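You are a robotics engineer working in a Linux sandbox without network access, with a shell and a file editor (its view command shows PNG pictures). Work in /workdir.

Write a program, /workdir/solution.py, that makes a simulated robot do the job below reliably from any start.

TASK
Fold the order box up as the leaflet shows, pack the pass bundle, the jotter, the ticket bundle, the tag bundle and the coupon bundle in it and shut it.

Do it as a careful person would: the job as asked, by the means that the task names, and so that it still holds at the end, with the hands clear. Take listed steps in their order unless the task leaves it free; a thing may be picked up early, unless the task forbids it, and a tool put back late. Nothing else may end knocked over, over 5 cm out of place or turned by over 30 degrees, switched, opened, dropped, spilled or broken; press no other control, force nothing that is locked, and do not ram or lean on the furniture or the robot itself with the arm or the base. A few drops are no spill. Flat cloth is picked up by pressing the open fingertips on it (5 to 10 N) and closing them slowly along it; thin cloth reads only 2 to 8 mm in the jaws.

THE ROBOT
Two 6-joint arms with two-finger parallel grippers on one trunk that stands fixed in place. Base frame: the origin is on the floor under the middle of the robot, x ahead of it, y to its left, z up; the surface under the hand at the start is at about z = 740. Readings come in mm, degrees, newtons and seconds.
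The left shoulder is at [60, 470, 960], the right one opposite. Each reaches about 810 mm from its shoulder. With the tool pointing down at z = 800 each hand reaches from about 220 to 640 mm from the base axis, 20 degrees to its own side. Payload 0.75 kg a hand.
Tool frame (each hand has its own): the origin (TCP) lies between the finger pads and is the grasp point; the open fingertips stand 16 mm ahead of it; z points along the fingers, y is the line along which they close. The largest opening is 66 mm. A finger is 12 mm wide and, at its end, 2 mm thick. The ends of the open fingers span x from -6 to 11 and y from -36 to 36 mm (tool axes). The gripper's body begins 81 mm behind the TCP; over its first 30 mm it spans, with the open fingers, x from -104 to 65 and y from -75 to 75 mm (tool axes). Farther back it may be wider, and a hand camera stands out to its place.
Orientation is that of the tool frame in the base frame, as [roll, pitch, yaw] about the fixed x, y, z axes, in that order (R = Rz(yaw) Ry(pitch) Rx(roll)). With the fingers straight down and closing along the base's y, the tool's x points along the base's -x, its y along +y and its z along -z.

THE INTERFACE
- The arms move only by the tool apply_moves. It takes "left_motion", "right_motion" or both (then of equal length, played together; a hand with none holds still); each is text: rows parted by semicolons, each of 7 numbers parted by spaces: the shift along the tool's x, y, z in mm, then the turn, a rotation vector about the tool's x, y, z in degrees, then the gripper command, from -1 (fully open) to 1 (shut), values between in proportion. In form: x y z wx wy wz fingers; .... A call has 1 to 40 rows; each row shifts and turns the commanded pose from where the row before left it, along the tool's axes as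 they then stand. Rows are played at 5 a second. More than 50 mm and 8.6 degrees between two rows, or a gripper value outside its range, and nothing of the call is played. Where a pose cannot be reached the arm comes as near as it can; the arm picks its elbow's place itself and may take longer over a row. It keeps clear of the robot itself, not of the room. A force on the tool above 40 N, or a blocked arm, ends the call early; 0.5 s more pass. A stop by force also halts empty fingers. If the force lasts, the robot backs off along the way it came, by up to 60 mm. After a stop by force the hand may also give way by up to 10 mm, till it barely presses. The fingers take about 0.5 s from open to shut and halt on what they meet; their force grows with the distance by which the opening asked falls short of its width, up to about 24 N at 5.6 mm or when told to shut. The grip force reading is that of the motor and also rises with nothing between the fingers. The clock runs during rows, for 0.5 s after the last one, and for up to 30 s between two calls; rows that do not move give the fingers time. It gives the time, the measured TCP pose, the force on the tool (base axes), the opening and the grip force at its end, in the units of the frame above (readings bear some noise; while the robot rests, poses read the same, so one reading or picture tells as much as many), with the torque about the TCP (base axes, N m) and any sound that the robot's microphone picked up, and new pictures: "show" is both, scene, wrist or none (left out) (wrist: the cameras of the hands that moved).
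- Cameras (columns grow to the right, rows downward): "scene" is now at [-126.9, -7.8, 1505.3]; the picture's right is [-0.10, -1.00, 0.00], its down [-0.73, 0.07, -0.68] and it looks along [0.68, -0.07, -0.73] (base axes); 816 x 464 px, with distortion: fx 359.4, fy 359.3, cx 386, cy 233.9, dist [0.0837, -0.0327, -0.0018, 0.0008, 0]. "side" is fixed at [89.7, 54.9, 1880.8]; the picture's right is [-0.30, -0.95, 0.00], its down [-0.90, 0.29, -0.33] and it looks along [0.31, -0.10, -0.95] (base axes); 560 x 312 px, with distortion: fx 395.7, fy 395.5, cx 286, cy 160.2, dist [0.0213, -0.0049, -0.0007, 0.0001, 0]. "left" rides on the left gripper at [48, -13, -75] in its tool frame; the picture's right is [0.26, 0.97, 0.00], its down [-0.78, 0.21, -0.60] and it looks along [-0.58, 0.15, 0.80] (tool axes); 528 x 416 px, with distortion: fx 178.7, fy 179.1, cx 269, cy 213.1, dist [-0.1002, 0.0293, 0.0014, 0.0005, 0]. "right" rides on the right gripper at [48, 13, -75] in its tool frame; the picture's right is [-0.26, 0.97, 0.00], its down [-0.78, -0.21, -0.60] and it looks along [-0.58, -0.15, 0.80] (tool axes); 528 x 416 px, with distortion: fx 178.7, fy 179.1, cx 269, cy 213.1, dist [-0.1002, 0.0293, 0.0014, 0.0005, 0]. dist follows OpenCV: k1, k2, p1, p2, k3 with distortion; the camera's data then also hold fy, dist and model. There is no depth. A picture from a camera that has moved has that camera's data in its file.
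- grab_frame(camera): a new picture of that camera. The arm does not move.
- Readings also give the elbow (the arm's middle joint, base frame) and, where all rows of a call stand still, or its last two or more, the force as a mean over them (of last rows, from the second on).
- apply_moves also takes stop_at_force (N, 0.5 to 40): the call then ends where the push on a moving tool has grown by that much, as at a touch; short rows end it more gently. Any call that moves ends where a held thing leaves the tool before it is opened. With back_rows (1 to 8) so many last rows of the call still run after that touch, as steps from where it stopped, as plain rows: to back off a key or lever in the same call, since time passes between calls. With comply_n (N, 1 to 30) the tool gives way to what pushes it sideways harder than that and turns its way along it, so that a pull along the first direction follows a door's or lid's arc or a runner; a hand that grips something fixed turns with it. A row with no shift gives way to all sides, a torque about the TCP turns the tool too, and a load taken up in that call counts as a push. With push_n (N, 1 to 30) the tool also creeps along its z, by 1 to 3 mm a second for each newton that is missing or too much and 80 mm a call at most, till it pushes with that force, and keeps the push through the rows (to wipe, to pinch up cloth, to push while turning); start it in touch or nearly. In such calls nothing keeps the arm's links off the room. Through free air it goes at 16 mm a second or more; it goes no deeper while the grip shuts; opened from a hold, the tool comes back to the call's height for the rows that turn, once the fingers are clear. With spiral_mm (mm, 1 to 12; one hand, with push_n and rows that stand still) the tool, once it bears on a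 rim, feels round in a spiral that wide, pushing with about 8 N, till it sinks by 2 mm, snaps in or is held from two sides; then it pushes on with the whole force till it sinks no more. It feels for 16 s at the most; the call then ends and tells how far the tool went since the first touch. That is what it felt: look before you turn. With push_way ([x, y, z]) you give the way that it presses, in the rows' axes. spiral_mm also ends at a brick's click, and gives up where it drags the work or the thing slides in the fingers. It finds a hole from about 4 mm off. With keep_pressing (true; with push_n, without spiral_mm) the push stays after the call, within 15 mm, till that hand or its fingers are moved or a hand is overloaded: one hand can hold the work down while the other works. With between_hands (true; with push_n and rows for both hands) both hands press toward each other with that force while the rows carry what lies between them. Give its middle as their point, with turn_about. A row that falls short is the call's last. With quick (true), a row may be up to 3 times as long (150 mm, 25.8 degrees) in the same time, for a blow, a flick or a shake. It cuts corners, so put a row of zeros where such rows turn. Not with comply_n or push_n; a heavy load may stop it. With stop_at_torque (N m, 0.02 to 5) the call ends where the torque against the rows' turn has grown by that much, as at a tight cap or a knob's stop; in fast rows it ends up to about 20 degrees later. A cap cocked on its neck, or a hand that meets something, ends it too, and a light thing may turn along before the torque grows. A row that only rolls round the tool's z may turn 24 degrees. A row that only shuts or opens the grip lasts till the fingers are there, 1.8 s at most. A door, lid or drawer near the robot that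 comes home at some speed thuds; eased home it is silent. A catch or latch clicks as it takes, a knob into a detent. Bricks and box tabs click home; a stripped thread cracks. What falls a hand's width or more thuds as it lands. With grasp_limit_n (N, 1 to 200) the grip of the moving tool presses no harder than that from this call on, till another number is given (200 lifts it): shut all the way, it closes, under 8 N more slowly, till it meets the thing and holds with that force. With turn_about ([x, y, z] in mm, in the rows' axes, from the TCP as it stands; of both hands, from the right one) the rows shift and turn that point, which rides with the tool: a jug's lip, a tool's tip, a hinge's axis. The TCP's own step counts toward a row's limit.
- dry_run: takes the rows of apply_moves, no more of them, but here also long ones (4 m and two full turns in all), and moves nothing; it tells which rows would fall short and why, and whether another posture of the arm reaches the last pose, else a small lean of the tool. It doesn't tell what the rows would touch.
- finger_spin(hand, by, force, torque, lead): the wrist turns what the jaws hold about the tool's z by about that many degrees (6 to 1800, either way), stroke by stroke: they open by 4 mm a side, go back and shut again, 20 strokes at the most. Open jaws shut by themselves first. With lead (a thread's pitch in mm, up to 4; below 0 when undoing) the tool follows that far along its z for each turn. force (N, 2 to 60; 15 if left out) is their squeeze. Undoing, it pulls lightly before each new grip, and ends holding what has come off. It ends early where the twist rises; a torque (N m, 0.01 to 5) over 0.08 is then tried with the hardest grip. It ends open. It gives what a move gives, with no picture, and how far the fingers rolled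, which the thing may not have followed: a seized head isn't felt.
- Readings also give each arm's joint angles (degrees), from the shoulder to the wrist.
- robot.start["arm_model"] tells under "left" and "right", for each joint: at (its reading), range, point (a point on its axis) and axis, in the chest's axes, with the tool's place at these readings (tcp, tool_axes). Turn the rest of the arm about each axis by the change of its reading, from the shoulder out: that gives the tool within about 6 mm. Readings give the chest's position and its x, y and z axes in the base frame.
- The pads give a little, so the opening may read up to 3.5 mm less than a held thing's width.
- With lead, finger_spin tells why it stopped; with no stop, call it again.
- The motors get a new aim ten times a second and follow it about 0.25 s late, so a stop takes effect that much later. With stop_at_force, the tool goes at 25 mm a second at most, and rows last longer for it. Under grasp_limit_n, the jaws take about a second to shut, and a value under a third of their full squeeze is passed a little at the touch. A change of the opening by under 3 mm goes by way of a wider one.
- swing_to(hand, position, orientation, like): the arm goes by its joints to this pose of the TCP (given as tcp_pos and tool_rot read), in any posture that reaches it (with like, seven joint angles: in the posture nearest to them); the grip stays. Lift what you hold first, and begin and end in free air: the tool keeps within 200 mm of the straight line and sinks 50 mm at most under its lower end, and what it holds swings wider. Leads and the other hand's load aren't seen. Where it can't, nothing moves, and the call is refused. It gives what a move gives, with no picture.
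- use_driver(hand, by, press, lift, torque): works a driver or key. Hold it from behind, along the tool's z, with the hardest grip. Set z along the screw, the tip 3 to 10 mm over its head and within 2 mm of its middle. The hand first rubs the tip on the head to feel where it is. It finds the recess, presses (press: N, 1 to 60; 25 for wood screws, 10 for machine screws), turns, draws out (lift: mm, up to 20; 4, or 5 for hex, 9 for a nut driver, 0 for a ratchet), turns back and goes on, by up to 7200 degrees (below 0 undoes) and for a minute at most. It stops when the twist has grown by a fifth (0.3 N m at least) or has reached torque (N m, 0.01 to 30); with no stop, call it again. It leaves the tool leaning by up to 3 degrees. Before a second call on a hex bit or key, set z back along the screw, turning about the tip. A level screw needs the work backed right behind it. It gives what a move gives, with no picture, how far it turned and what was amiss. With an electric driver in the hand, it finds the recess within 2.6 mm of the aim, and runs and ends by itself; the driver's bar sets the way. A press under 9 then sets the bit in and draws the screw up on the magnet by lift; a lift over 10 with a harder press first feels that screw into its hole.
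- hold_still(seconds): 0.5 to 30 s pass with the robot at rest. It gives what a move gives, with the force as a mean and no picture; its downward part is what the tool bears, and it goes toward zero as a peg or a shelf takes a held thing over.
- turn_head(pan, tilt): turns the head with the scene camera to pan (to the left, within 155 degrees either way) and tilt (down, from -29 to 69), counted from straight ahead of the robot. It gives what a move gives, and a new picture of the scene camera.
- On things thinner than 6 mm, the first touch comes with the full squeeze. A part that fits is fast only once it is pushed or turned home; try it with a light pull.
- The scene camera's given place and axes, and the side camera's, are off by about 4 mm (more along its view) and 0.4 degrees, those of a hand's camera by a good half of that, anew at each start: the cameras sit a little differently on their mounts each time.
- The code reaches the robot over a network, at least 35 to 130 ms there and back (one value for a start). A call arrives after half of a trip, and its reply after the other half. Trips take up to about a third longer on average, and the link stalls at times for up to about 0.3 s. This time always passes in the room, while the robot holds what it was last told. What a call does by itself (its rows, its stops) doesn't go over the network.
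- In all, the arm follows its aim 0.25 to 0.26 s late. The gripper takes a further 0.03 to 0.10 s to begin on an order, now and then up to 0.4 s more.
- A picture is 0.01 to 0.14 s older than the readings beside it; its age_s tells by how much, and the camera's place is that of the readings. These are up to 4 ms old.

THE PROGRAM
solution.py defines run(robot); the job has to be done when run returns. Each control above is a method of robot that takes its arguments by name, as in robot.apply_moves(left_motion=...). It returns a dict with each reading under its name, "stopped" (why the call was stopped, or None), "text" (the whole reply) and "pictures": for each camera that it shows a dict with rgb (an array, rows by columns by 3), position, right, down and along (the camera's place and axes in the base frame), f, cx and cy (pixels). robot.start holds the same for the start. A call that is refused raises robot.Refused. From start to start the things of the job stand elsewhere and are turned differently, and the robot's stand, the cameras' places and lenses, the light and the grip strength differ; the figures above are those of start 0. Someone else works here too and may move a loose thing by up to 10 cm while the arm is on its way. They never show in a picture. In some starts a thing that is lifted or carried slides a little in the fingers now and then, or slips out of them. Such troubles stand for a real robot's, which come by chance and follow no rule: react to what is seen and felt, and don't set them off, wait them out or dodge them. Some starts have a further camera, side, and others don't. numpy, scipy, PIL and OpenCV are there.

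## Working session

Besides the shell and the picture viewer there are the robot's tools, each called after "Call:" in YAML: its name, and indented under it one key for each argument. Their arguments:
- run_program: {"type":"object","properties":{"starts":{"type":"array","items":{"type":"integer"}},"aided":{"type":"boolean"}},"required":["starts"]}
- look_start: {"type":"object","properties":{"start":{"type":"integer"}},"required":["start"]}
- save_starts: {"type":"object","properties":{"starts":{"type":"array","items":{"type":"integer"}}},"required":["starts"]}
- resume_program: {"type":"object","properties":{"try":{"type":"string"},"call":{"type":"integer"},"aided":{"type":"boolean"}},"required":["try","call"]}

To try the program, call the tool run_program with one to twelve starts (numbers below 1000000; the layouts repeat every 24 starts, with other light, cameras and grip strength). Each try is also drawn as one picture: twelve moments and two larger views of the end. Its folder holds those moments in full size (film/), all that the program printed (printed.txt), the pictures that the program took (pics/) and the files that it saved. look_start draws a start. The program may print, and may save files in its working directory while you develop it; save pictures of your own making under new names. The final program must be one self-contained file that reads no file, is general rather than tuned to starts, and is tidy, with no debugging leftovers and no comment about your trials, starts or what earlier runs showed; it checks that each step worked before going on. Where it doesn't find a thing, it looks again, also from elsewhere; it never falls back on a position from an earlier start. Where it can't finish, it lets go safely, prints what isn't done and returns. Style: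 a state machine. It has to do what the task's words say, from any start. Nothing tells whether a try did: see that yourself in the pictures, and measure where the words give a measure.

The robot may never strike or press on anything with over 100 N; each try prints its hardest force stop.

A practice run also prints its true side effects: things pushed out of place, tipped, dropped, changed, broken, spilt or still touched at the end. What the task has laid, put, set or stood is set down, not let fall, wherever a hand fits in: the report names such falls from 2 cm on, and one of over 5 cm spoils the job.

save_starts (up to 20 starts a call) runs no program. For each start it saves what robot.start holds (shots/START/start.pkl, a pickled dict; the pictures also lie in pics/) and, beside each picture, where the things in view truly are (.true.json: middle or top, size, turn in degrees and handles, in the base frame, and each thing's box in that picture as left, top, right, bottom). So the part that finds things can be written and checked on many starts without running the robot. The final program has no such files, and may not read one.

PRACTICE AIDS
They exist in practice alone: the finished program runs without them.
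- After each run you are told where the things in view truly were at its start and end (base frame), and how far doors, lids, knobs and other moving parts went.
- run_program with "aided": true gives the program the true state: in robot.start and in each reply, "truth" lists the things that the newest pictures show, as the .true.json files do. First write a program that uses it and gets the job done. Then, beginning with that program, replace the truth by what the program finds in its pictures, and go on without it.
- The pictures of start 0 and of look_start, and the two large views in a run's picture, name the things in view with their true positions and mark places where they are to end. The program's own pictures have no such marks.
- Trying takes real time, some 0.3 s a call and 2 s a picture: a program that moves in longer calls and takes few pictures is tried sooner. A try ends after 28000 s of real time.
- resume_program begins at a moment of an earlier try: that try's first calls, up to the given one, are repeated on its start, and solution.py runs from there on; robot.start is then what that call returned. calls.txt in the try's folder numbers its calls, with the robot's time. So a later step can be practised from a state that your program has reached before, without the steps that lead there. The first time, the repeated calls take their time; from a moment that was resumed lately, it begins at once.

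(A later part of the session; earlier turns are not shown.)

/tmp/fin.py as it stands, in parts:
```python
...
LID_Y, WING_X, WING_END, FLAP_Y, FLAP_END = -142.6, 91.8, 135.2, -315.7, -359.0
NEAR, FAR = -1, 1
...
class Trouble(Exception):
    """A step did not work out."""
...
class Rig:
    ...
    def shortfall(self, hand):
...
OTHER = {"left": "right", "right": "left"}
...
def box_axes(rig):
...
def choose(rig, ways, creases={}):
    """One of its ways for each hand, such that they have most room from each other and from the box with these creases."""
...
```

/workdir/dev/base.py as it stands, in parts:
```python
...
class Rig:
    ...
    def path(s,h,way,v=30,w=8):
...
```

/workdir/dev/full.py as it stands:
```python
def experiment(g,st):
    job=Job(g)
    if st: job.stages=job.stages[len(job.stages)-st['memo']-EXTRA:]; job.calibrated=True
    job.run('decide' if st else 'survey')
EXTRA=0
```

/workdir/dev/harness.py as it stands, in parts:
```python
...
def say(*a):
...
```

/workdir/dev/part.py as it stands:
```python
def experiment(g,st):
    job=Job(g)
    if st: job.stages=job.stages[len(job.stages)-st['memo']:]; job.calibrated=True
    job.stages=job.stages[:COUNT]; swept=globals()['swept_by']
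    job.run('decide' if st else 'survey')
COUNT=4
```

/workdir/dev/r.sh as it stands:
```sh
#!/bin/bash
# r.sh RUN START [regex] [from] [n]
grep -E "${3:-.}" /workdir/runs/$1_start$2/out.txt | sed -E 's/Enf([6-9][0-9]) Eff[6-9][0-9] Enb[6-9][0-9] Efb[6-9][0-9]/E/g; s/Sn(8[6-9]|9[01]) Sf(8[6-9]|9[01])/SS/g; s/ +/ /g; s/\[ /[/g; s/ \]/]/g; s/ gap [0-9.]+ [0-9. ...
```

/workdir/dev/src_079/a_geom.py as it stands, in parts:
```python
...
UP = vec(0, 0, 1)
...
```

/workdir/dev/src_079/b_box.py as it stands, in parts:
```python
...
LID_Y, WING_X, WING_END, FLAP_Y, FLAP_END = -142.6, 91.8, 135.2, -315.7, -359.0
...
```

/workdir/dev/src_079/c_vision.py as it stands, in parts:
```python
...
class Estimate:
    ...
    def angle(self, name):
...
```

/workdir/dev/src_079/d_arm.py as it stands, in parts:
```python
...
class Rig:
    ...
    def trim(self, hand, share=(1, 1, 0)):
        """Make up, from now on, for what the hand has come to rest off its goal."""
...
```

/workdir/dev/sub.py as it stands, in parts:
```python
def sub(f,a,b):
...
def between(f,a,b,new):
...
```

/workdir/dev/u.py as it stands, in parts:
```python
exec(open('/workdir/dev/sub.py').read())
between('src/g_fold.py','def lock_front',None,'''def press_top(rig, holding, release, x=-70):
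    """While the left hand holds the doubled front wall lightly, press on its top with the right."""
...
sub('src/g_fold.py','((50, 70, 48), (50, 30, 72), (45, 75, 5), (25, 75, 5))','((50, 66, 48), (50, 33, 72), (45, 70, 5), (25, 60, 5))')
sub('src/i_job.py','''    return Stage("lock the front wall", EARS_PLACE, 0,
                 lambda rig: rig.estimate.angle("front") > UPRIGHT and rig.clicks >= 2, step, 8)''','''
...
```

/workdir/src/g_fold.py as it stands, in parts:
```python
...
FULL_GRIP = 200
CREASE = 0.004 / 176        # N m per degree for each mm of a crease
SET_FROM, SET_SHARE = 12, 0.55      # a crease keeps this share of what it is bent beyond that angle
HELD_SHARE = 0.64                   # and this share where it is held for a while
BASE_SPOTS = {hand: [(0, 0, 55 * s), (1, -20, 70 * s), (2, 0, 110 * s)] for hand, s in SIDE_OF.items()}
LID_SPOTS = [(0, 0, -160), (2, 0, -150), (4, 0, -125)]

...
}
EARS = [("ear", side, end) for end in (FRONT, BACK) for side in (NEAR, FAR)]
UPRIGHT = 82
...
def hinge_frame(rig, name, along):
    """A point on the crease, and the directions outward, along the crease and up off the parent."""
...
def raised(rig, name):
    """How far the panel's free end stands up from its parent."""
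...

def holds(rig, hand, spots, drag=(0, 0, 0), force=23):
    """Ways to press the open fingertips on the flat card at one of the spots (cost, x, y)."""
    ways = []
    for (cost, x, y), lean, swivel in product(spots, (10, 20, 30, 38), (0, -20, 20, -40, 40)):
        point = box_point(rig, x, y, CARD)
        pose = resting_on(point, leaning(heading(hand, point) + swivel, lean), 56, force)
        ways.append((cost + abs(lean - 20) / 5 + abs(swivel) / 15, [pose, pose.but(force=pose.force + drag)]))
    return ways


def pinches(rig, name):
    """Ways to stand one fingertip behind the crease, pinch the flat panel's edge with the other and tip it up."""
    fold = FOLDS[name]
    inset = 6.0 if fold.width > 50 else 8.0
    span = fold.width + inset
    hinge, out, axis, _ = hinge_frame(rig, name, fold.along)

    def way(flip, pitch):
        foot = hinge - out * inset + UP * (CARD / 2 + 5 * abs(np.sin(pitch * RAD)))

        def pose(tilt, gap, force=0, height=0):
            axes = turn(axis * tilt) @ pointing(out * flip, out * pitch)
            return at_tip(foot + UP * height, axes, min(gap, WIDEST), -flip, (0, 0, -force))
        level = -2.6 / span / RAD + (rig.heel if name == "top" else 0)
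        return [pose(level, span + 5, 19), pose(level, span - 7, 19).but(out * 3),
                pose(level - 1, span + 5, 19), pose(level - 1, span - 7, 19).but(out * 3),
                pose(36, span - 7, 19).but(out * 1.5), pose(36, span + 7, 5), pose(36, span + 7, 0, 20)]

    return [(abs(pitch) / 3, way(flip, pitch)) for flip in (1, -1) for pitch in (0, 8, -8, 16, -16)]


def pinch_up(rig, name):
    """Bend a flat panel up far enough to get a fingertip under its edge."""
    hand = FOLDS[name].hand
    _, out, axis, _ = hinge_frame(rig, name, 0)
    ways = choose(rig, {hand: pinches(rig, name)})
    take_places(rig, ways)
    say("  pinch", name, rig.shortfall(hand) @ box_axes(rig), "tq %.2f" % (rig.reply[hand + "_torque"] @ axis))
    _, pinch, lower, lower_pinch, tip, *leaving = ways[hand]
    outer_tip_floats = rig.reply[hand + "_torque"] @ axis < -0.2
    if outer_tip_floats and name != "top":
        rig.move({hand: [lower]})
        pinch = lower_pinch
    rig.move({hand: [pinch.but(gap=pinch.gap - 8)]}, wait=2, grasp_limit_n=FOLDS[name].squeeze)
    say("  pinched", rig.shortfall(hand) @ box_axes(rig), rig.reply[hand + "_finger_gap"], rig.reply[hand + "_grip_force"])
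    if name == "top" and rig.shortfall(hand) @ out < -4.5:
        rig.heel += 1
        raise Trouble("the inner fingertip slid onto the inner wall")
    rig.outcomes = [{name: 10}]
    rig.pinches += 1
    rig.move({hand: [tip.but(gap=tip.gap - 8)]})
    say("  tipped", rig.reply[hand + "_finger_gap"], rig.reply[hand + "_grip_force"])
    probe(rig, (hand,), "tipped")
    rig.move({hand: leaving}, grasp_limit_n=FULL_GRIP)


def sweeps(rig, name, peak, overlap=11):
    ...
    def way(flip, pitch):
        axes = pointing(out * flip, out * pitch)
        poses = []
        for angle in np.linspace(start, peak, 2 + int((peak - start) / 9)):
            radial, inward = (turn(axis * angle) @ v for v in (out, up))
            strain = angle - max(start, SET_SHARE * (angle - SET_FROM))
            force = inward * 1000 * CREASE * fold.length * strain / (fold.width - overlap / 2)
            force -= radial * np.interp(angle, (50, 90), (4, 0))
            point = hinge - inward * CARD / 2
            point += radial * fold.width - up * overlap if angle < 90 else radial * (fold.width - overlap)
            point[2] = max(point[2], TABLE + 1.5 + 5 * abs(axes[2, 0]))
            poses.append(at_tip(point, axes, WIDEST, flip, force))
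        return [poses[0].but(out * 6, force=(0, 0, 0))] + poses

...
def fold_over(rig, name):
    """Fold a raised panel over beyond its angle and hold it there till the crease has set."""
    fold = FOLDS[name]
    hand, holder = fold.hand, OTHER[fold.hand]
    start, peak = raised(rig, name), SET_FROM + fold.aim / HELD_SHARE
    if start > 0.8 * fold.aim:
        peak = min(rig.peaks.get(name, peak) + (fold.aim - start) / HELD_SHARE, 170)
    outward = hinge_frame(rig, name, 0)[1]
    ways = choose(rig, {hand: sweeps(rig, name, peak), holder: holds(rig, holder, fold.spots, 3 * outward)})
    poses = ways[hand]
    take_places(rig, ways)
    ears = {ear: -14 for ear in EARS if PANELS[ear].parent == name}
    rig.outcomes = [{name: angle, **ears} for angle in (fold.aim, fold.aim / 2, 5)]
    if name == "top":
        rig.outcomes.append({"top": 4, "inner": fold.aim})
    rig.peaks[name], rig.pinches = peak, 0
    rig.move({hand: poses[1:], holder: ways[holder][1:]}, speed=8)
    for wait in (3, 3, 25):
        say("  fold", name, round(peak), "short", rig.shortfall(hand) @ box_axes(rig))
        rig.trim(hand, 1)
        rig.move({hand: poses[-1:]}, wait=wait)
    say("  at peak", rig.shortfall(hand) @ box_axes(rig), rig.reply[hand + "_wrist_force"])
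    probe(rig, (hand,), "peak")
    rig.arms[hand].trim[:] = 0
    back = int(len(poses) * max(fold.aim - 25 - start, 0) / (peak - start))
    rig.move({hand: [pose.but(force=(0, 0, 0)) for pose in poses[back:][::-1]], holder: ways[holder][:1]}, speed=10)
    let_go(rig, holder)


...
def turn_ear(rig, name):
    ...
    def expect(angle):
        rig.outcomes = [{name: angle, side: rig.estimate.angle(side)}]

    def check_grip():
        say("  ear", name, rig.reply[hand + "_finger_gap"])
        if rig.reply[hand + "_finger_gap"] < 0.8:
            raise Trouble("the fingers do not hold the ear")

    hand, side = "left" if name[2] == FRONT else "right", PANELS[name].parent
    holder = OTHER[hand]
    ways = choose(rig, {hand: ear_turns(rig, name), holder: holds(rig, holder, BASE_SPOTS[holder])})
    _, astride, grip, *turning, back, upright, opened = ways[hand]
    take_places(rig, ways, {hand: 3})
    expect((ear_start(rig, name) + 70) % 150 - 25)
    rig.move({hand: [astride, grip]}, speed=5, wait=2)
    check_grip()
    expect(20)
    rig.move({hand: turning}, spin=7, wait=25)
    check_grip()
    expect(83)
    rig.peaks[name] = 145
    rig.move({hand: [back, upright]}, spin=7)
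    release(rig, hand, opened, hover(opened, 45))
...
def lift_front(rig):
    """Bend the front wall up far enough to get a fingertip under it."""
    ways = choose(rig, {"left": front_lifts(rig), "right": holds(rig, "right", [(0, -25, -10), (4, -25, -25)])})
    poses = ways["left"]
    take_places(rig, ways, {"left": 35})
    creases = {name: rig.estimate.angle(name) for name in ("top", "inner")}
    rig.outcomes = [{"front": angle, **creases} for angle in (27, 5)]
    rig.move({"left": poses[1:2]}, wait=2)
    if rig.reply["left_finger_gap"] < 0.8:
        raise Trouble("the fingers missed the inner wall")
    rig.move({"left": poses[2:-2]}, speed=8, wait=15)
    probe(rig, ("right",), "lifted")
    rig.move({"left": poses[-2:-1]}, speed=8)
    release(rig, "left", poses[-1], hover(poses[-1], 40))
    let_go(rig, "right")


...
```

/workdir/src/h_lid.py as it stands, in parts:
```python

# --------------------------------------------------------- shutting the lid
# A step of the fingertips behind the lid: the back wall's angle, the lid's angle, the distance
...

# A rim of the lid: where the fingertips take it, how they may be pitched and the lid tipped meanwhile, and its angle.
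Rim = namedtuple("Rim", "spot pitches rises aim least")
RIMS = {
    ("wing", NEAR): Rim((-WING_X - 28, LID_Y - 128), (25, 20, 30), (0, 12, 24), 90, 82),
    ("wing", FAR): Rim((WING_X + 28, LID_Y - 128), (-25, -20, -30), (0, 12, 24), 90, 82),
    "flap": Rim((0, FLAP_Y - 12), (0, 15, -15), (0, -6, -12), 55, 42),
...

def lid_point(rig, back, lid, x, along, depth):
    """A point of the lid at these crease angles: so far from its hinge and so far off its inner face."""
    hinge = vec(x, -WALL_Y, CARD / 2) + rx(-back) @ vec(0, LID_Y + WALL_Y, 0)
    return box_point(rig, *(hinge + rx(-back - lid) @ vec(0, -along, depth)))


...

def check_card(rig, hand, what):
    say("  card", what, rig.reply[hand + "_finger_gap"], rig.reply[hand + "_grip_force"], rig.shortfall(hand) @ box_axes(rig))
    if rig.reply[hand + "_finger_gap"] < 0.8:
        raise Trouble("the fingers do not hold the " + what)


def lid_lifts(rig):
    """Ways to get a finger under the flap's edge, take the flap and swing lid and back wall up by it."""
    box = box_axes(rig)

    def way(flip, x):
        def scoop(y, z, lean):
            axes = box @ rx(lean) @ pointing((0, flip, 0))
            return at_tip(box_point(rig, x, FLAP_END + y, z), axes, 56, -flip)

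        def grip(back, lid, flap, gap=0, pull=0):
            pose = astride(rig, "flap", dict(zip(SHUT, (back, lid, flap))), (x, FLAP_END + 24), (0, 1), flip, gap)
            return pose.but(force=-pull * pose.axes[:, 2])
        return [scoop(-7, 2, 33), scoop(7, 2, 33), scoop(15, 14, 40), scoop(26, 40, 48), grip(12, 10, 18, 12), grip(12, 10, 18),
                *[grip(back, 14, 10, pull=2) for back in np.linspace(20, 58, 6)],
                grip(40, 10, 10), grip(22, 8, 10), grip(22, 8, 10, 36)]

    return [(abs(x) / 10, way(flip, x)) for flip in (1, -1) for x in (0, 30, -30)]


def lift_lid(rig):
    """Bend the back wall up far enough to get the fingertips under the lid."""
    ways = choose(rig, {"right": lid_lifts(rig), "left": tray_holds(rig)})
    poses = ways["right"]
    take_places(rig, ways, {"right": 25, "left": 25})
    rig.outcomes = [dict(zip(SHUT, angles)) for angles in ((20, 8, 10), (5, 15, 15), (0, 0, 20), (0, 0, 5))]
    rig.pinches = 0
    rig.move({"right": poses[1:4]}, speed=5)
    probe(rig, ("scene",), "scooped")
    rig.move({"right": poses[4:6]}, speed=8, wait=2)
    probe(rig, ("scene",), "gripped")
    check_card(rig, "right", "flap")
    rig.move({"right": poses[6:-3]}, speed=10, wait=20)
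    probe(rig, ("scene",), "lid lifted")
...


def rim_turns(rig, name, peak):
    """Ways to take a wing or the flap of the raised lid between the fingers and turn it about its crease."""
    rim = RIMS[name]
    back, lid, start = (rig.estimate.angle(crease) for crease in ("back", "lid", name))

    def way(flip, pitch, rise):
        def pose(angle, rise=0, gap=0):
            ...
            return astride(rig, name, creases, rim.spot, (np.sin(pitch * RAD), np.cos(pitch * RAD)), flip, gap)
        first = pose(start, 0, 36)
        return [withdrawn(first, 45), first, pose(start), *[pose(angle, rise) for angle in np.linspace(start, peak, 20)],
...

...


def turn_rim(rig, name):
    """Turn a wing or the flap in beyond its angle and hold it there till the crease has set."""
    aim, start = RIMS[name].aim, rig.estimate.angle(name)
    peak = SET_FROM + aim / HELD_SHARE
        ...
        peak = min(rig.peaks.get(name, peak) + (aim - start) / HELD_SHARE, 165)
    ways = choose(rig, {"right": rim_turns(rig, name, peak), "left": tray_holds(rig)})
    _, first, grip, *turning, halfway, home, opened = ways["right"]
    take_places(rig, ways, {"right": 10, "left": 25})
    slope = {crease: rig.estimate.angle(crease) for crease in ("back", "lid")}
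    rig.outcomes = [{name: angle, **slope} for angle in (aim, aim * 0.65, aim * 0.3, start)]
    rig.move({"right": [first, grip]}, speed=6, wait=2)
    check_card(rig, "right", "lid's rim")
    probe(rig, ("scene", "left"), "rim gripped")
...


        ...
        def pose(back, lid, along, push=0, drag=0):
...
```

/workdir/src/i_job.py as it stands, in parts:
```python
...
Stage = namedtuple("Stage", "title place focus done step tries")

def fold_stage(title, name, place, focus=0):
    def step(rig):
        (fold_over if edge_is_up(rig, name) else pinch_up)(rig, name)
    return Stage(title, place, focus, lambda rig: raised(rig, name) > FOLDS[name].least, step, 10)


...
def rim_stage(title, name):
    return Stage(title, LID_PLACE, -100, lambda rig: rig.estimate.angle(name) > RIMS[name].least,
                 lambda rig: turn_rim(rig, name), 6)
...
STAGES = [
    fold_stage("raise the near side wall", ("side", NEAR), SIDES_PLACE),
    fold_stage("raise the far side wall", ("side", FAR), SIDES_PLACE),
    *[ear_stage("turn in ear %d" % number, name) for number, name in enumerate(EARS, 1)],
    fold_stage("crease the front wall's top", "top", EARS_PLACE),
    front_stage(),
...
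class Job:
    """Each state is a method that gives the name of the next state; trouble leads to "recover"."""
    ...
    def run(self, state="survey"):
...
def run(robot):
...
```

```bash
cd /workdir && dev/r.sh 080 58 . 1 120 | grep -v "confirm\|choose" | sed -E 's/F(8[89]|9[01]) T[0-9]+ I[0-9]+//g; s/E(nf|ff|nb|fb)[0-9]+ ?//g; s/S[nf][0-9]+ ?//g'
```

```text
 fit [94.3] [584] (390 9 -4.3)  SS E || (393 9 -4)  SS 
 pinch flap [0.6 -1.5 1.9] tq -0.58
 pinched [0.6 4.8 1.5] 48.1 9.7
 tipped 42.4 6.9
 PROBE tipped 380 || (394 6 -4)  P44 
 fit [95.] [564] (393 11 -4.2)  P16 SS E || (396 12 -4)  P17 
 PROBE scooped 390 || (396 11 -4)  B5 L5 P20 SS 
 PROBE gripped 392 || (396 11 -4)  B12 L11 P18 SS 
 card flap 1.9 32.7 [-1. -2.3 1.5]
 PROBE lid lifted 395 || (396 11 -4)  B57 L16 P9 SS 
 fit [96.2 96.2 96.2 93.] [585, 585, 586, 522] (394 11 -4.0)  B22 L6 P13 SS E || (397 11 -4)  B22 L7 P13 SS 
 PROBE lid pushed 409 || (397 11 -4)  B88 L20 P16 SS 
 PROBE back upright 411 || (397 11 -4)  B90 L15 E
 fit [57.4 96.6 96.6] [-207, 659, 658] (395 10 -4.2)  B39 L7 P13 SS E || (398 10 -4)  B90 L15 P16 E
== MARK raise the back wall call 417 t 789.6 (395 10 -4.2)  B39 L7 P13 SS E || (398 10 -4)  B90 L15 P16 E
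 card lid's rim 1.9 32.5 [2. 0.1 1.1]
 PROBE rim gripped 423 || (398 10 -4)  SS 
 PROBE rim turned to 152 427 || (397 11 -4)  B56 L10 P-35 Wn148 
 card lid's rim 2.1 32.8 [-0.9 1.1 0.9]
 fit [85. 85.1 85. 79.6] [429, 434, 431, 280] (394 11 -4.3)  B37 L8 P13 SS Wn91 E || (397 11 -5)  B56 L10 P-14 SS Wn87 
== MARK turn in the near wing call 435 t 832.3 (394 11 -4.3)  B37 L8 P13 SS Wn91 E || (397 11 -5)  B56 L10 P-14 SS Wn87 
 card lid's rim 1.9 33.1 [3.3 0.2 7.2]
 PROBE rim gripped 441 || (397 11 -5)  B36 L8 SS 
 PROBE rim turned to 152 445 || (395 11 -5)  B48 L2 P-34 Wf145 
 card lid's rim 2.5 32.9 [-1.3 6.1 7.1]
 fit [85.1 82.9 83.2 79.1] [435, 380, 387, 288] (393 10 -4.9)  B37 L9 P13 SS Wn91 Wf88 E || (395 10 -5)  B38 L7 P-14 SS Wn87 Wf145 
== MARK turn in the far wing call 453 t 874.5 (393 10 -4.9)  B37 L9 P13 SS Wn91 Wf88 E || (395 10 -5)  B38 L7 P-14 SS Wn87 Wf145 
 card lid's rim 0.0 26.2 [0.4 4.3 1.2]
 TROUBLE 457 work the fingers do not hold the lid's rim
 fit [70.3 70. 70. 70.] [87, 80, 79, 79] (396 41 -5.5)  B42 L-11 P35 SS Wn91 Wf88 E || (399 41 -6)  B31 L7 P-42 SS Wn87 Wf145 E
 drag grip 8.4 33.4
 PROBE gripped 471 || (399 40 -6)  SS E
 PROBE dragged 473 || (388 10 -8)  SS E
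 PROBE released 476 || (388 10 -8)  SS E
 reseat [-0.4 0.6 -0.8] [6.5, -6.3, 26.4]
 PROBE left 480 || (388 10 -8)  SS E
 fit [63.] [-85] (384 10 -8.2)  B42 L-11 P35 SS Wn91 Wf88 E || (388 10 -8)  B36 L7 P-42 SS Wn87 E
 fit [76.2] [103] (384 10 -7.9)  B42 L-11 P35 SS Wn91 Wf88 E || (388 10 -8)  B36 L7 P-42 SS Wn87 Wf85 E
 fit [62.2] [-103] (384 10 -8.0)  B42 L-11 P35 SS Wn91 Wf88 E || (388 10 -8)  B36 L7 P-42 SS Wn87 Wf85 E
 TROUBLE 490 inspect the box is not to be seen as it should be
 fit [62.2] [-102] (384 10 -8.0)  B42 L-11 P35 SS Wn91 Wf88 E || (388 10 -8)  B36 L7 P-42 SS Wn87 Wf85 E
 fit [75.9] [100] (384 10 -7.8)  B42 L-11 P35 SS Wn91 Wf88 E || (388 10 -8)  B36 L7 P-42 SS Wn87 Wf85 E
 fit [61.] [-131] (384 10 -7.9)  B42 L-11 P35 SS Wn91 Wf88 E || (388 10 -8)  B36 L7 P-42 SS Wn87 Wf85 E
 TROUBLE 504 inspect the box is not to be seen as it should be
 fit [60.4] [-146] (384 10 -8.1)  B42 L-11 P35 SS Wn91 Wf88 E || (388 10 -8)  B36 L7 P-42 SS Wn87 Wf85 E
 fit [76.2] [103] (384 10 -7.8)  B42 L-11 P35 SS Wn91 Wf88 E || (388 10 -8)  B36 L7 P-42 SS Wn87 Wf85 E
 fit [60.8] [-134] (384 10 -8.0)  B42 L-11 P35 SS Wn91 Wf88 E || (388 10 -8)  B36 L7 P-42 SS Wn87 Wf85 E
 TROUBLE 518 inspect the box is not to be seen as it should be
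 fit [62.6] [-94] (384 10 -8.0)  B42 L-11 P35 SS Wn91 Wf88 E || (388 10 -8)  B36 L7 P-42 SS Wn87 Wf85 E
 fit [76.5] [106] (384 10 -7.8)  B42 L-11 P35 SS Wn91 Wf88 E || (388 10 -8)  B36 L7 P-42 SS Wn87 Wf85 E
 fit [62.9] [-86] (384 10 -8.0)  B42 L-11 P35 SS Wn91 Wf88 E || (388 10 -8)  B36 L7 P-42 SS Wn87 Wf85 E
 TROUBLE 532 inspect the box is not to be seen as it should be
 fit [61.7] [-113] (385 10 -8.0)  B42 L-11 P35 SS Wn91 Wf88 E || (388 10 -8)  B36 L7 P-42 SS Wn87 Wf85 E
 fit [76.8] [109] (384 10 -7.8)  B42 L-11 P35 SS Wn91 Wf88 E || (388 10 -8)  B36 L7 P-42 SS Wn87 Wf85 E
 fit [62.4] [-98] (384 10 -8.0)  B42 L-11 P35 SS Wn91 Wf88 E || (388 10 -8)  B36 L7 P-42 SS Wn87 Wf85 E
 TROUBLE 546 inspect the box is not to be seen as it should be
 fit [62.] [-107] (384 10 -8.1)  B42 L-11 P35 SS Wn91 Wf88 E || (388 10 -8)  B36 L7 P-42 SS Wn87 Wf85 E
 fit [76.2] [103] (384 10 -7.8)  B42 L-11 P35 SS Wn91 Wf88 E || (388 10 -8)  B36 L7 P-42 SS Wn87 Wf85 E
 fit [63.4] [-74] (384 10 -8.0)  B42 L-11 P35 SS Wn91 Wf88 E || (388 10 -8)  B36 L7 P-42 SS Wn87 Wf85 E
 TROUBLE 560 inspect the box is not to be seen as it should be
 fit [61.] [-132] (385 10 -8.2)  B42 L-11 P35 SS Wn91 Wf88 E || (388 10 -8)  B36 L7 P-42 SS Wn87 Wf85 E
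 fit [76.5] [106] (384 10 -7.8)  B42 L-11 P35 SS Wn91 Wf88 E || (388 10 -8)  B36 L7 P-42 SS Wn87 Wf85 E
 fit [62.9] [-87] (384 10 -8.0)  B42 L-11 P35 SS Wn91 Wf88 E || (388 10 -8)  B36 L7 P-42 SS Wn87 Wf85 E
 TROUBLE 574 inspect the box is not to be seen as it should be
 fit [62.9] [-83] (385 10 -8.1)  B42 L-11 P35 SS Wn91 Wf88 E || (388 10 -8)  B36 L7 P-42 SS Wn87 Wf85 E
 fit [76.5] [106] (384 10 -7.8)  B42 L-11 P35 SS Wn91 Wf88 E || (388 10 -8)  B36 L7 P-42 SS Wn87 Wf85 E
 fit [61.1] [-129] (384 10 -8.0)  B42 L-11 P35 SS Wn91 Wf88 E || (388 10 -8)  B36 L7 P-42 SS Wn87 Wf85 E
 TROUBLE 588 inspect the box is not to be seen as it should be
GIVE UP
```

```bash
cd /workdir && ls runs/080_start58/c42[2-7]* runs/080_start58/c44[0-5]* && python3 dev/m.py runs/080_start58 422s 426s 444s 427l 445l crop=330,90,620,320
```

```text
runs/080_start58/c422_scene.png
runs/080_start58/c423_left.png
runs/080_start58/c426_scene.png
runs/080_start58/c427_left.png
runs/080_start58/c440_scene.png
runs/080_start58/c441_left.png
runs/080_start58/c444_scene.png
runs/080_start58/c445_left.png
```

View /workdir/pics/m.png

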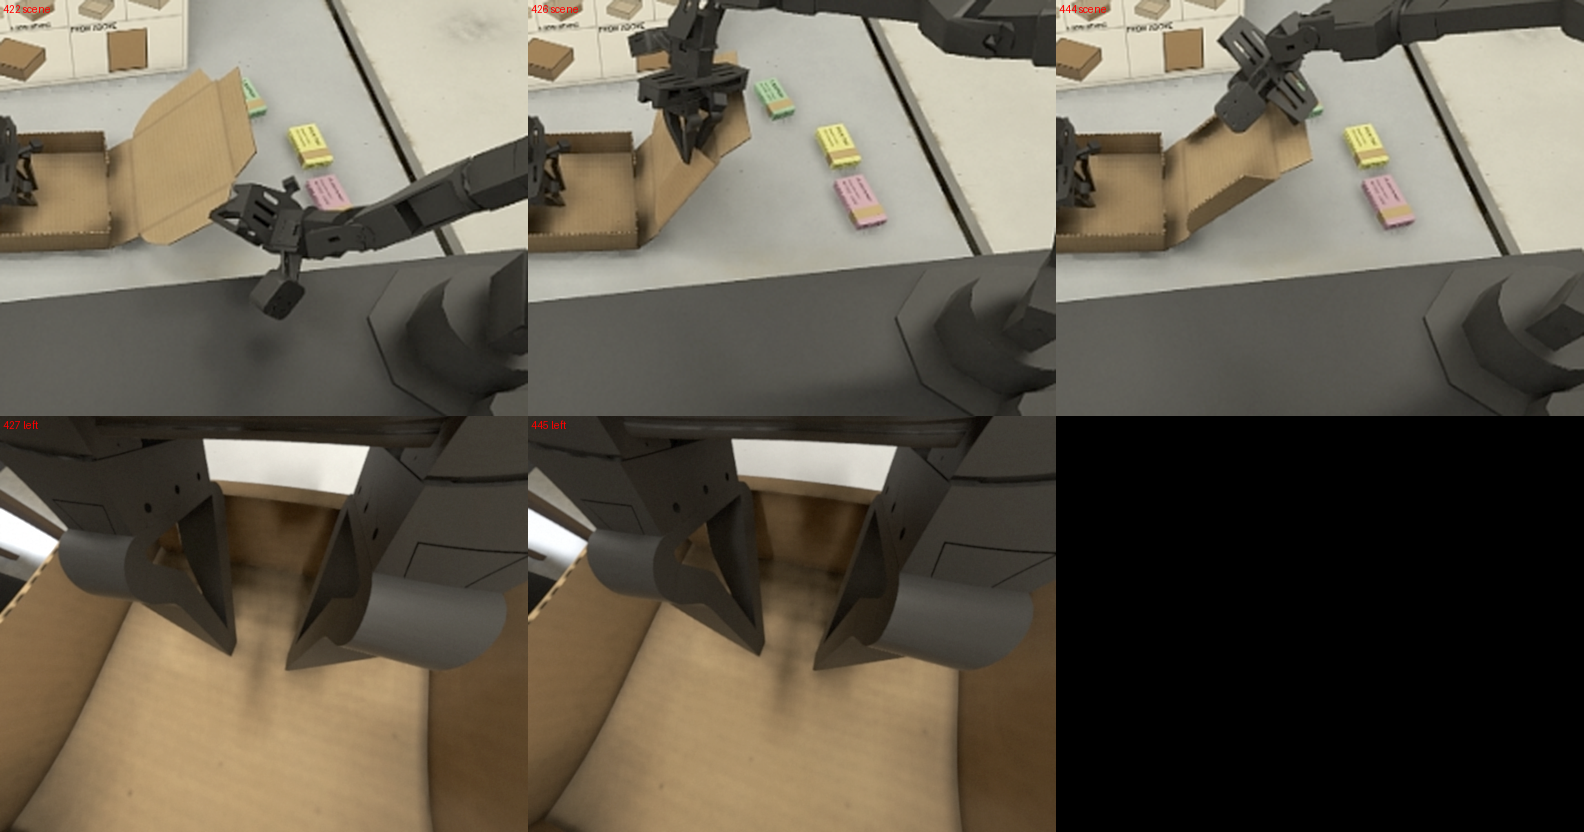

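```bash
cd /workdir && python3 - <<'EOF'
import sys; sys.path.insert(0,'dev')
from sub import *
sub('src/h_lid.py','Rim((-WING_X - 28, LID_Y - 128), (25, 20, 30)','Rim((-WING_X - 29, LID_Y - 136), (27, 22, 32)')
sub('src/h_lid.py','Rim((WING_X + 28, LID_Y - 128), (-25, -20, -30)','Rim((WING_X + 29, LID_Y - 136), (-27, -22, -32)')
sub('src/h_lid.py','first = pose(start, 0, 36)','first = pose(start, 0, 52)')
sub('src/h_lid.py','''    slope = {crease: rig.estimate.angle(crease) for crease in ("back", "lid")}
    rig.outcomes = [{name: angle, **slope} for angle in (aim, aim * 0.65, aim * 0.3, start)]
''','''    rig.trim("right", UP)
    others = {"back": rig.estimate.angle("back"), "lid": rig.estimate.angle("lid"), "flap": 0}
    rig.outcomes = [{**others, name: angle} for angle in (aim, aim * 0.65, aim * 0.3, 0, -30)]
''')
EOF
sed -i 's/^COUNT=.*/COUNT=3/' dev/part.py && python3 dev/b.py part.py 80:58 417
cat > dev/k.sh <<'EOF'
#!/bin/bash
/workdir/dev/r.sh "$1" "$2" "${3:-.}" ${4:-1} ${5:-60} | grep -v "confirm\|choose" | sed -E 's/F(8[89]|9[01]) T[0-9]+ I[0-9]+//g; s/E(nf|ff|nb|fb)[0-9]+ ?//g; s/S[nf][0-9]+ ?//g; s/ SS//g; s/ E( |$)/ /g; s/ +/ /g'
EOF
chmod +x dev/k.sh
```

```text
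resume 080_start58 417
```

Call:
resume_program:
  try: "080_start58"
  call: 417
  aided: true

```text
start 58: the program ran to its end; ended at 1172 s after 226 calls; force stops 0; side effects: none; picture: runs/081_start58/film.png
truly, at the start (base frame, mm): order box middle [430.0, 64.0, 741.0], turned 155.0 degrees; pass bundle middle [371.0, 379.0, 748.0], turned 158.0 degrees; order box inside top [429.0, 62.0, 743.0], turned 155.0 degrees; jotter middle [592.0, 468.0, 748.0], turned -93.0 degrees; ticket bundle middle [301.0, -394.0, 748.0], turned -92.0 degrees; tag bundle middle [417.0, -356.0, 748.0], turned 109.0 degrees; coupon bundle middle [580.0, -182.0, 748.0], turned 176.0 degrees; order box right side middle [319.0, 115.0, 741.0], turned to 0.0 degrees (shut 90.0, open 0.0); order box right front ear middle [368.0, 221.0, 741.0], turned to -0.0 degrees (shut 90.0, open 0.0); order box lid middle [334.0, -145.0, 741.0], turned to 0.0 degrees (shut 90.0, open 0.0); order box back wall middle [381.0, -43.0, 741.0], turned to -0.0 degrees (shut 90.0, open 0.0); order box right lid wing middle [231.0, -101.0, 741.0], turned to 0.0 degrees (shut 90.0, open 0.0); order box right back ear middle [270.0, 8.0, 741.0], turned to 0.0 degrees (shut 90.0, open 0.0); order box left lid wing middle [435.0, -194.0, 741.0], turned to 0.0 degrees (shut 90.0, open 0.0); order box front wall middle [479.0, 170.0, 741.0], turned to -0.0 degrees (shut 90.0, open 0.0); order box lid flap middle [289.0, -242.0, 741.0], turned to 0.0 degrees (shut 90.0, open 0.0)
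truly, at the end (base frame, mm): order box middle [426.0, 25.0, 741.0], turned -178.0 degrees; pass bundle middle [371.0, 379.0, 748.0], turned 158.0 degrees; order box inside top [426.0, 23.0, 743.0], turned -178.0 degrees; jotter middle [592.0, 468.0, 748.0], turned -93.0 degrees; ticket bundle middle [335.0, -430.0, 748.0], turned -172.0 degrees; tag bundle middle [380.0, 47.0, 751.0], turned 92.0 degrees; coupon bundle middle [421.0, -43.0, 751.0], turned -178.0 degrees; order box wall top middle [423.0, 113.0, 792.0], turned to 94.8 degrees (shut 90.0, open 0.0); order box front wall middle [423.0, 117.0, 767.0], turned to 89.5 degrees (shut 90.0, open 0.0); order box right lid wing middle [317.0, -46.0, 856.0], turned to -7.1 degrees (shut 90.0, open 0.0); order box inner wall middle [423.0, 109.0, 767.0], turned to 84.4 degrees (shut 90.0, open 0.0); order box lid flap middle [426.0, 28.0, 933.0], turned to 13.6 degrees (shut 90.0, open 0.0); order box lid middle [428.0, -42.0, 852.0], turned to 72.5 degrees (shut 90.0, open 0.0); order box right back ear middle [361.0, -67.0, 767.0], turned to 87.4 degrees (shut 90.0, open 0.0); order box back wall middle [430.0, -81.0, 763.0], turned to 55.6 degrees (shut 90.0, open 0.0)
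truly, parts that move: order box right side turns from 90 (shut) to 0 (open) degrees: 0 at the start, 0 to 90.5 on the way, 89.7 at the end; order box right front ear turns from 90 (shut) to 0 (open) degrees: -0 at the start, -0 to -0 on the way, -0 at the end; order box lid turns from 90 (shut) to 0 (open) degrees: 0 at the start, 0 to 109.6 on the way, 72.5 at the end; order box back wall turns from 90 (shut) to 0 (open) degrees: -0 at the start, -0 to 90.5 on the way, 55.6 at the end; order box right lid wing turns from 90 (shut) to 0 (open) degrees: 0 at the start, -19.6 to 0.4 on the way, -7.1 at the end; order box right back ear turns from 90 (shut) to 0 (open) degrees: 0 at the start, 0 to 90 on the way, 87.4 at the end; order box left lid wing turns from 90 (shut) to 0 (open) degrees: 0 at the start, -19.6 to 0.4 on the way, -7.1 at the end; order box front wall turns from 90 (shut) to 0 (open) degrees: -0 at the start, -0 to 89.6 on the way, 89.5 at the end
Not done: shut the lid | last trouble: None
```

```bash
cd /workdir && dev/k.sh 081 58 . 1 50
```

```text
 drag grip 8.4 33.0
 PROBE gripped 423 || (398 11 -4) B38 P16 
 PROBE dragged 425 || (359 1 84) B36 L7 
 PROBE released 428 || (359 1 84) B36 L7 
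 reseat [-2.1 0.6 -0.1] [2.0, -3.2, 25.2]
 PROBE left 432 || (359 1 84) B36 L7 
 fit [83.9] [399] (355 1 84.0) B39 L7 P13 || (359 1 84) B36 L7 
 transfer tag bundle right 11
 see tag bundle right [449. -429. -174.] 0.86 rival 0.26 [0.86, 0.11] off [1. -0.1] 1 z0 tilt 0
 touch -1.7 [-2.2, -0.7, 10.7]
 see tag bundle right [333.2 -179.9 -181.6] 0.61 rival 0.20 [0.61, 0.01] off [0.7 1.9] 0 z30 tilt 0
 slid -1.0
 down [-0.1 -2. -5.8]
 see tag bundle right [329.6 -38.9 -188.] 0.70 rival 0.05 [0.02, 0.7] off [4.5 -0.5] -1 z3 tilt 0
== MARK pack the tag bundle call 451 t 848.7 (355 1 84.0) B39 L7 P13 || (359 1 84) B36 L7 P16 
 transfer coupon bundle right 9
 see coupon bundle right [568. -350. -168.] 0.79 rival 0.32 [0.79, 0.11] off [2.9 -0.7] -1 z0 tilt 0
 touch -2.1 [-4.5, -3.1, 14.4]
 see coupon bundle right [349.5 -173.8 -122.2] 0.54 rival 0.17 [0.54, 0.08] off [1.5 -0.9] -0 z34 tilt 1
 slid 1.7
 down [-1.2 -1.2 -0.9]
 see coupon bundle right [414.2 -10.4 -96.] 0.83 rival 0.21 [0.01, 0.83] off [-0.3 -2.8] 0 z3 tilt 0
== MARK pack the coupon bundle call 466 t 873.8 (355 1 84.0) B39 L7 P13 || (359 1 84) B36 L7 P16 
 drag grip 8.4 32.5
 PROBE gripped 472 || (364 1 84) B35 
 PROBE dragged 474 || (423 12 6) B35 
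 PROBE released 477 || (423 12 6) B34 
 reseat [1.3 -0.4 -0.3] [8.3, -7.6, 24.8]
 PROBE left 481 || (422 13 6) B34 
 fit [78.1] [243] (418 13 5.5) B39 L7 P13 || (422 13 6) B34 L6 P16 
 PROBE lid over 492 || (423 12 6) B90 L69 P16 
 PROBE tucked 495 || (418 -16 5) B90 L81 P18 Wn-2 Wf-2
 PROBE entered 497 || (418 -16 5) B90 L84 P28 Wn-8 Wf-8
 home [4.5 -1.3 -2.4] [-5.3, -7.0, 11.3]
 PROBE home 500 || (421 -12 5) B91 L88 P18 Wn-15 Wf-15
 fit [51.5 51.7 44.1 44. 89.] [-375, -372, -491, -496, 530] (420 -10 4.4) B50 L51 P17 || (423 -10 4) B51 L51 P18 
 drag grip 8.4 33.3
 PROBE gripped 511 || (423 -9 4) B50 L51 
 PROBE dragged 513 || (414 11 5) B50 L51 
 PROBE released 516 || (414 11 5) B50 L50 
```

```bash
cd /workdir && cat > dev/part.py <<'EOF'
def experiment(g,st):
    job=Job(g)
    if st: job.stages=job.stages[(['cal']+[s.title for s in STAGES]).index(st['name']):]; job.calibrated=True
    job.stages=job.stages[:COUNT]
    job.run('decide' if st else 'survey')
COUNT=3
EOF
sed 's/^COUNT=.*/COUNT=99/' dev/part.py > dev/full.py; python3 dev/b.py part.py 80:58 417
```

```text
resume 080_start58 417
```

Call:
resume_program:
  try: "080_start58"
  call: 417
  aided: true

```text
start 58: the program ran to its end; ended at 917 s after 55 calls; force stops 0; side effects: none; picture: runs/082_start58/film.png
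truly, at the start (base frame, mm): order box middle [430.0, 64.0, 741.0], turned 155.0 degrees; pass bundle middle [371.0, 379.0, 748.0], turned 158.0 degrees; order box inside top [429.0, 62.0, 743.0], turned 155.0 degrees; jotter middle [592.0, 468.0, 748.0], turned -93.0 degrees; ticket bundle middle [301.0, -394.0, 748.0], turned -92.0 degrees; tag bundle middle [417.0, -356.0, 748.0], turned 109.0 degrees; coupon bundle middle [580.0, -182.0, 748.0], turned 176.0 degrees; order box right side middle [319.0, 115.0, 741.0], turned to 0.0 degrees (shut 90.0, open 0.0); order box right front ear middle [368.0, 221.0, 741.0], turned to -0.0 degrees (shut 90.0, open 0.0); order box lid middle [334.0, -145.0, 741.0], turned to 0.0 degrees (shut 90.0, open 0.0); order box back wall middle [381.0, -43.0, 741.0], turned to -0.0 degrees (shut 90.0, open 0.0); order box right lid wing middle [231.0, -101.0, 741.0], turned to 0.0 degrees (shut 90.0, open 0.0); order box right back ear middle [270.0, 8.0, 741.0], turned to 0.0 degrees (shut 90.0, open 0.0); order box left lid wing middle [435.0, -194.0, 741.0], turned to 0.0 degrees (shut 90.0, open 0.0); order box front wall middle [479.0, 170.0, 741.0], turned to -0.0 degrees (shut 90.0, open 0.0); order box lid flap middle [289.0, -242.0, 741.0], turned to 0.0 degrees (shut 90.0, open 0.0)
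truly, at the end (base frame, mm): order box middle [398.0, 9.0, 741.0], turned 175.0 degrees; pass bundle middle [371.0, 379.0, 748.0], turned 158.0 degrees; order box inside top [398.0, 8.0, 743.0], turned 175.0 degrees; jotter middle [592.0, 468.0, 748.0], turned -93.0 degrees; ticket bundle middle [335.0, -430.0, 748.0], turned -172.0 degrees; tag bundle middle [450.0, -429.0, 748.0], turned -175.0 degrees; coupon bundle middle [571.0, -350.0, 748.0], turned -167.0 degrees; order box lid flap middle [375.0, -250.0, 907.0], turned to 54.1 degrees (shut 90.0, open 0.0); order box lid middle [381.0, -188.0, 828.0], turned to 7.1 degrees (shut 90.0, open 0.0); order box right lid wing middle [289.0, -169.0, 845.0], turned to 86.2 degrees (shut 90.0, open 0.0); order box left lid wing middle [474.0, -185.0, 845.0], turned to 87.5 degrees (shut 90.0, open 0.0); order box wall top middle [405.0, 97.0, 792.0], turned to 93.6 degrees (shut 90.0, open 0.0); order box right front ear middle [338.0, 103.0, 767.0], turned to 89.6 degrees (shut 90.0, open 0.0); order box front wall middle [406.0, 101.0, 767.0], turned to 89.5 degrees (shut 90.0, open 0.0); order box back wall middle [388.0, -103.0, 756.0], turned to 34.8 degrees (shut 90.0, open 0.0); order box inner wall middle [405.0, 94.0, 767.0], turned to 85.6 degrees (shut 90.0, open 0.0)
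truly, parts that move: order box right side turns from 90 (shut) to 0 (open) degrees: 0 at the start, 0 to 89.6 on the way, 89.6 at the end; order box right front ear turns from 90 (shut) to 0 (open) degrees: -0 at the start, -0 to 89.6 on the way, 89.6 at the end; order box lid turns from 90 (shut) to 0 (open) degrees: 0 at the start, 0 to 13 on the way, 7.1 at the end; order box back wall turns from 90 (shut) to 0 (open) degrees: -0 at the start, -0 to 55.9 on the way, 34.8 at the end; order box right lid wing turns from 90 (shut) to 0 (open) degrees: 0 at the start, 0 to 146.7 on the way, 86.2 at the end; order box right back ear turns from 90 (shut) to 0 (open) degrees: 0 at the start, 0 to 85.7 on the way, 85.2 at the end; order box left lid wing turns from 90 (shut) to 0 (open) degrees: 0 at the start, 0 to 148.8 on the way, 87.5 at the end; order box front wall turns from 90 (shut) to 0 (open) degrees: -0 at the start, -0 to 89.5 on the way, 89.5 at the end
```

```bash
cd /workdir && dev/k.sh 082 58 . 1 40
```

```text
 card lid's rim 1.9 33.2 [1.8 -0.1 0.1]
 PROBE rim gripped 423 || (399 9 -4) P16 
 PROBE rim turned to 152 427 || (398 10 -5) B56 L10 P-24 Wn147
 card lid's rim 2.1 33.3 [-0.4 2. 0.5]
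 fit [97.8 97.8 97.7 88.8 88.9] [720, 725, 723, 485, 486] (395 10 -4.8) B38 L6 Wn94 || (398 10 -5) B56 L6 Wn86 
== MARK turn in the near wing call 435 t 832.0 (395 10 -4.8) B38 L6 Wn94 || (398 10 -5) B56 L6 Wn86 
 card lid's rim 1.9 33.3 [0.9 0.2 -1.9]
 PROBE rim gripped 441 || (398 10 -5) 
 PROBE rim turned to 152 445 || (397 10 -5) B46 L7 P-32 Wf149 
 card lid's rim 1.9 32.7 [-1.3 4.3 1.]
 fit [97.2 97.2 97. 89.4 86.9] [708, 709, 707, 526, 482] (394 10 -4.9) B37 L7 P-10 Wn94 Wf89 || (397 10 -5) B38 L5 P-11 Wn86 Wf149 
== MARK turn in the far wing call 453 t 874.1 (394 10 -4.9) B37 L7 P-10 Wn94 Wf89 || (397 10 -5) B38 L5 P-11 Wn86 Wf149 
 card lid's rim 1.9 33.1 [1.7 1.8 1.7]
 PROBE rim gripped 459 || (398 9 -5) B38 L6 P-9 
 PROBE rim turned to 97 463 || (398 9 -5) B34 L12 P95 Wn86 Wf88
 card lid's rim 1.9 33.5 [0.9 -0.6 0.1]
 fit [97.3 97.3 97.3 97.1 91.7] [737, 737, 737, 735, 603] (395 10 -4.8) B32 L10 P52 Wn94 Wf89 || (398 9 -5) B34 L7 P54 Wn86 Wf88 
== MARK turn in the lid's flap call 471 t 912.1 (395 10 -4.8) B32 L10 P52 Wn94 Wf89 || (398 9 -5) B34 L7 P54 Wn86 Wf88 
```

```bash
cd /workdir && python3 - <<'EOF'
import sys; sys.path.insert(0,'dev')
from sub import *
g='src/g_fold.py'; h='src/h_lid.py'; j='src/i_job.py'
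sub(g,'CREASE = 0.004 / 176        # N m per degree for each mm of a crease','CREASE = 0.004                      # N m per degree')
between(g,'LID_SPOTS = ','EARS = [','''
# The free edge of a flat panel: the hand that pinches it, where along it, how far from the crease, and how hard.
Edge = namedtuple("Edge", "hand along width squeeze")
EDGES = {("side", NEAR): Edge("right", -55, 51.1, 12), ("side", FAR): Edge("left", 60, 51.1, 12),
         "top": Edge("left", 0, 55.9, 7.5), "flap": Edge("right", 0, 43.3, 12)}

# The angle at which a folded panel is to come to rest, and the least that will do.
Fold = namedtuple("Fold", "aim least")
FOLDS = {("side", NEAR): Fold(90, 86), ("side", FAR): Fold(90, 86), "top": Fold(76, 55),
         ("wing", NEAR): Fold(92, 82), ("wing", FAR): Fold(92, 82), "flap": Fold(55, 42)}
''')
sub(g,'''def holds(rig''','''def overbend(rig, name):
    """How far to bend a crease for it to spring back to its aim; further than last time if that fell a little short."""
    aim, start = FOLDS[name].aim, raised(rig, name)
    peak = SET_FROM + aim / HELD_SHARE
    return min(rig.peaks.get(name, peak) + (aim - start) / HELD_SHARE, 170) if start > 0.8 * aim else peak


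def check_card(rig, hand, what):
    say("  card", what, rig.reply[hand + "_finger_gap"], rig.reply[hand + "_grip_force"], rig.shortfall(hand) @ box_axes(rig))
    if rig.reply[hand + "_finger_gap"] < 0.8:
        raise Trouble("the fingers do not hold " + what)


def holds(rig''')
sub(g,'''    fold = FOLDS[name]
    inset = 6.0 if fold.width > 50 else 8.0
    span = fold.width + inset
    hinge, out, axis, _ = hinge_frame(rig, name, fold.along)''','''    edge = EDGES[name]
    inset = 6.0 if edge.width > 50 else 8.0
    span = edge.width + inset
    hinge, out, axis, _ = hinge_frame(rig, name, edge.along)''')
sub(g,'hand = FOLDS[name].hand','hand = EDGES[name].hand')
sub(g,'FOLDS[name].squeeze','EDGES[name].squeeze')
sub(g,'''    fold = FOLDS[name]
    hinge, out, axis, up = hinge_frame(rig, name, fold.along)''','''    edge = EDGES[name]
    hinge, out, axis, up = hinge_frame(rig, name, edge.along)''')
sub(g,'CREASE * fold.length * strain / (fold.width - overlap / 2)','CREASE * strain / (edge.width - overlap / 2)')
sub(g,'radial * fold.width - up * overlap if angle < 90 else radial * (fold.width - overlap)','radial * edge.width - up * overlap if angle < 90 else radial * (edge.width - overlap)')
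between(g,'''    fold = FOLDS[name]
    hand, holder = fold.hand''','''    outward = hinge''','''    hand, holder = EDGES[name].hand, OTHER[EDGES[name].hand]
    start, aim, peak = raised(rig, name), FOLDS[name].aim, overbend(rig, name)
''')
sub(g,'holds(rig, holder, fold.spots, 3 * outward)','holds(rig, holder, BASE_SPOTS[holder], 3 * outward)')
sub(g,'fold.aim','aim')
between(g,'''    def check_grip():''','''    hand, side = "left" if''','')
sub(g,'    check_grip()','    check_card(rig, hand, "the ear")')
sub(g,'''    if rig.reply["left_finger_gap"] < 0.8:
        raise Trouble("the fingers missed the inner wall")
''','''    check_card(rig, "left", "the inner wall")
''')
sub(g,'_, astride, grip, *turning, back','_, first, grip, *turning, back')
sub(g,'[astride, grip]','[first, grip]')
between(h,'def check_card(','def lid_lifts(','')
sub(h,'check_card(rig, "right", "flap")','check_card(rig, "right", "the flap")')
sub(h,'''"lid's rim")''','''"the lid's rim")''')
between(h,'# A rim of the lid','\n\ndef lid_point','''# A rim of the lid: where the fingertips take it, how they may be pitched, and how far the lid may be tipped meanwhile.
Rim = namedtuple("Rim", "spot pitches rises")
RIMS = {("wing", NEAR): Rim((-WING_X - 29, LID_Y - 136), (27, 22, 32), (0, 12, 24)),
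        ("wing", FAR): Rim((WING_X + 29, LID_Y - 136), (-27, -22, -32), (0, 12, 24)),
        "flap": Rim((0, FLAP_Y - 12), (0, 15, -15), (0, -6, -12))}
''')
sub(h,'    rim = RIMS[name]\n','    rim, aim = RIMS[name], FOLDS[name].aim\n')
sub(h,'rim.aim','aim')
between(h,'    aim, start = RIMS[name].aim','    ways = choose(rig, {"right": rim_turns','    aim, peak = FOLDS[name].aim, overbend(rig, name)\n')
sub(h,'# --------------------------------------------------------- shutting the lid','# ------------------------------------------------------------------- the lid')
sub(j,'RIMS[name].least','FOLDS[name].least')
sub(j,'def fold_stage(title, name, place, focus=0):','def fold_stage(title, name, place):')
sub(j,'return Stage(title, place, focus, lambda rig: raised','return Stage(title, place, 0, lambda rig: raised')
EOF
python3 dev/final.py /tmp/fin.py && python3 dev/lint.py /tmp/fin.py | grep -v method; python3 dev/t23.py | grep -v "card\|choose" | head -8; python3 dev/b.py full.py; grep -n "fold\.\|FOLDS" src/*.py
```

```text
2064 lines
unused globals []
unused attrs set()
longest line 130 over 125: 7
(385, 12, -8)
 lift 26 197
 push 14 71
  ('wing', -1) 16 107
  ('wing', 1) 16 163
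  flap 9 104
(398, 0, -4)
 lift 23 197
src/g_fold.py:16:FOLDS = {("side", NEAR): Fold(90, 86), ("side", FAR): Fold(90, 86), "top": Fold(76, 55),
src/g_fold.py:44:    aim, start = FOLDS[name].aim, raised(rig, name)
src/g_fold.py:137:    start, aim, peak = raised(rig, name), FOLDS[name].aim, overbend(rig, name)
src/h_lid.py:80:    rim, aim = RIMS[name], FOLDS[name].aim
src/h_lid.py:97:    aim, peak = FOLDS[name].aim, overbend(rig, name)
src/i_job.py:13:    return Stage(title, place, 0, lambda rig: raised(rig, name) > FOLDS[name].least, step, 10)
src/i_job.py:44:    return Stage(title, LID_PLACE, -100, lambda rig: rig.estimate.angle(name) > FOLDS[name].least,
```

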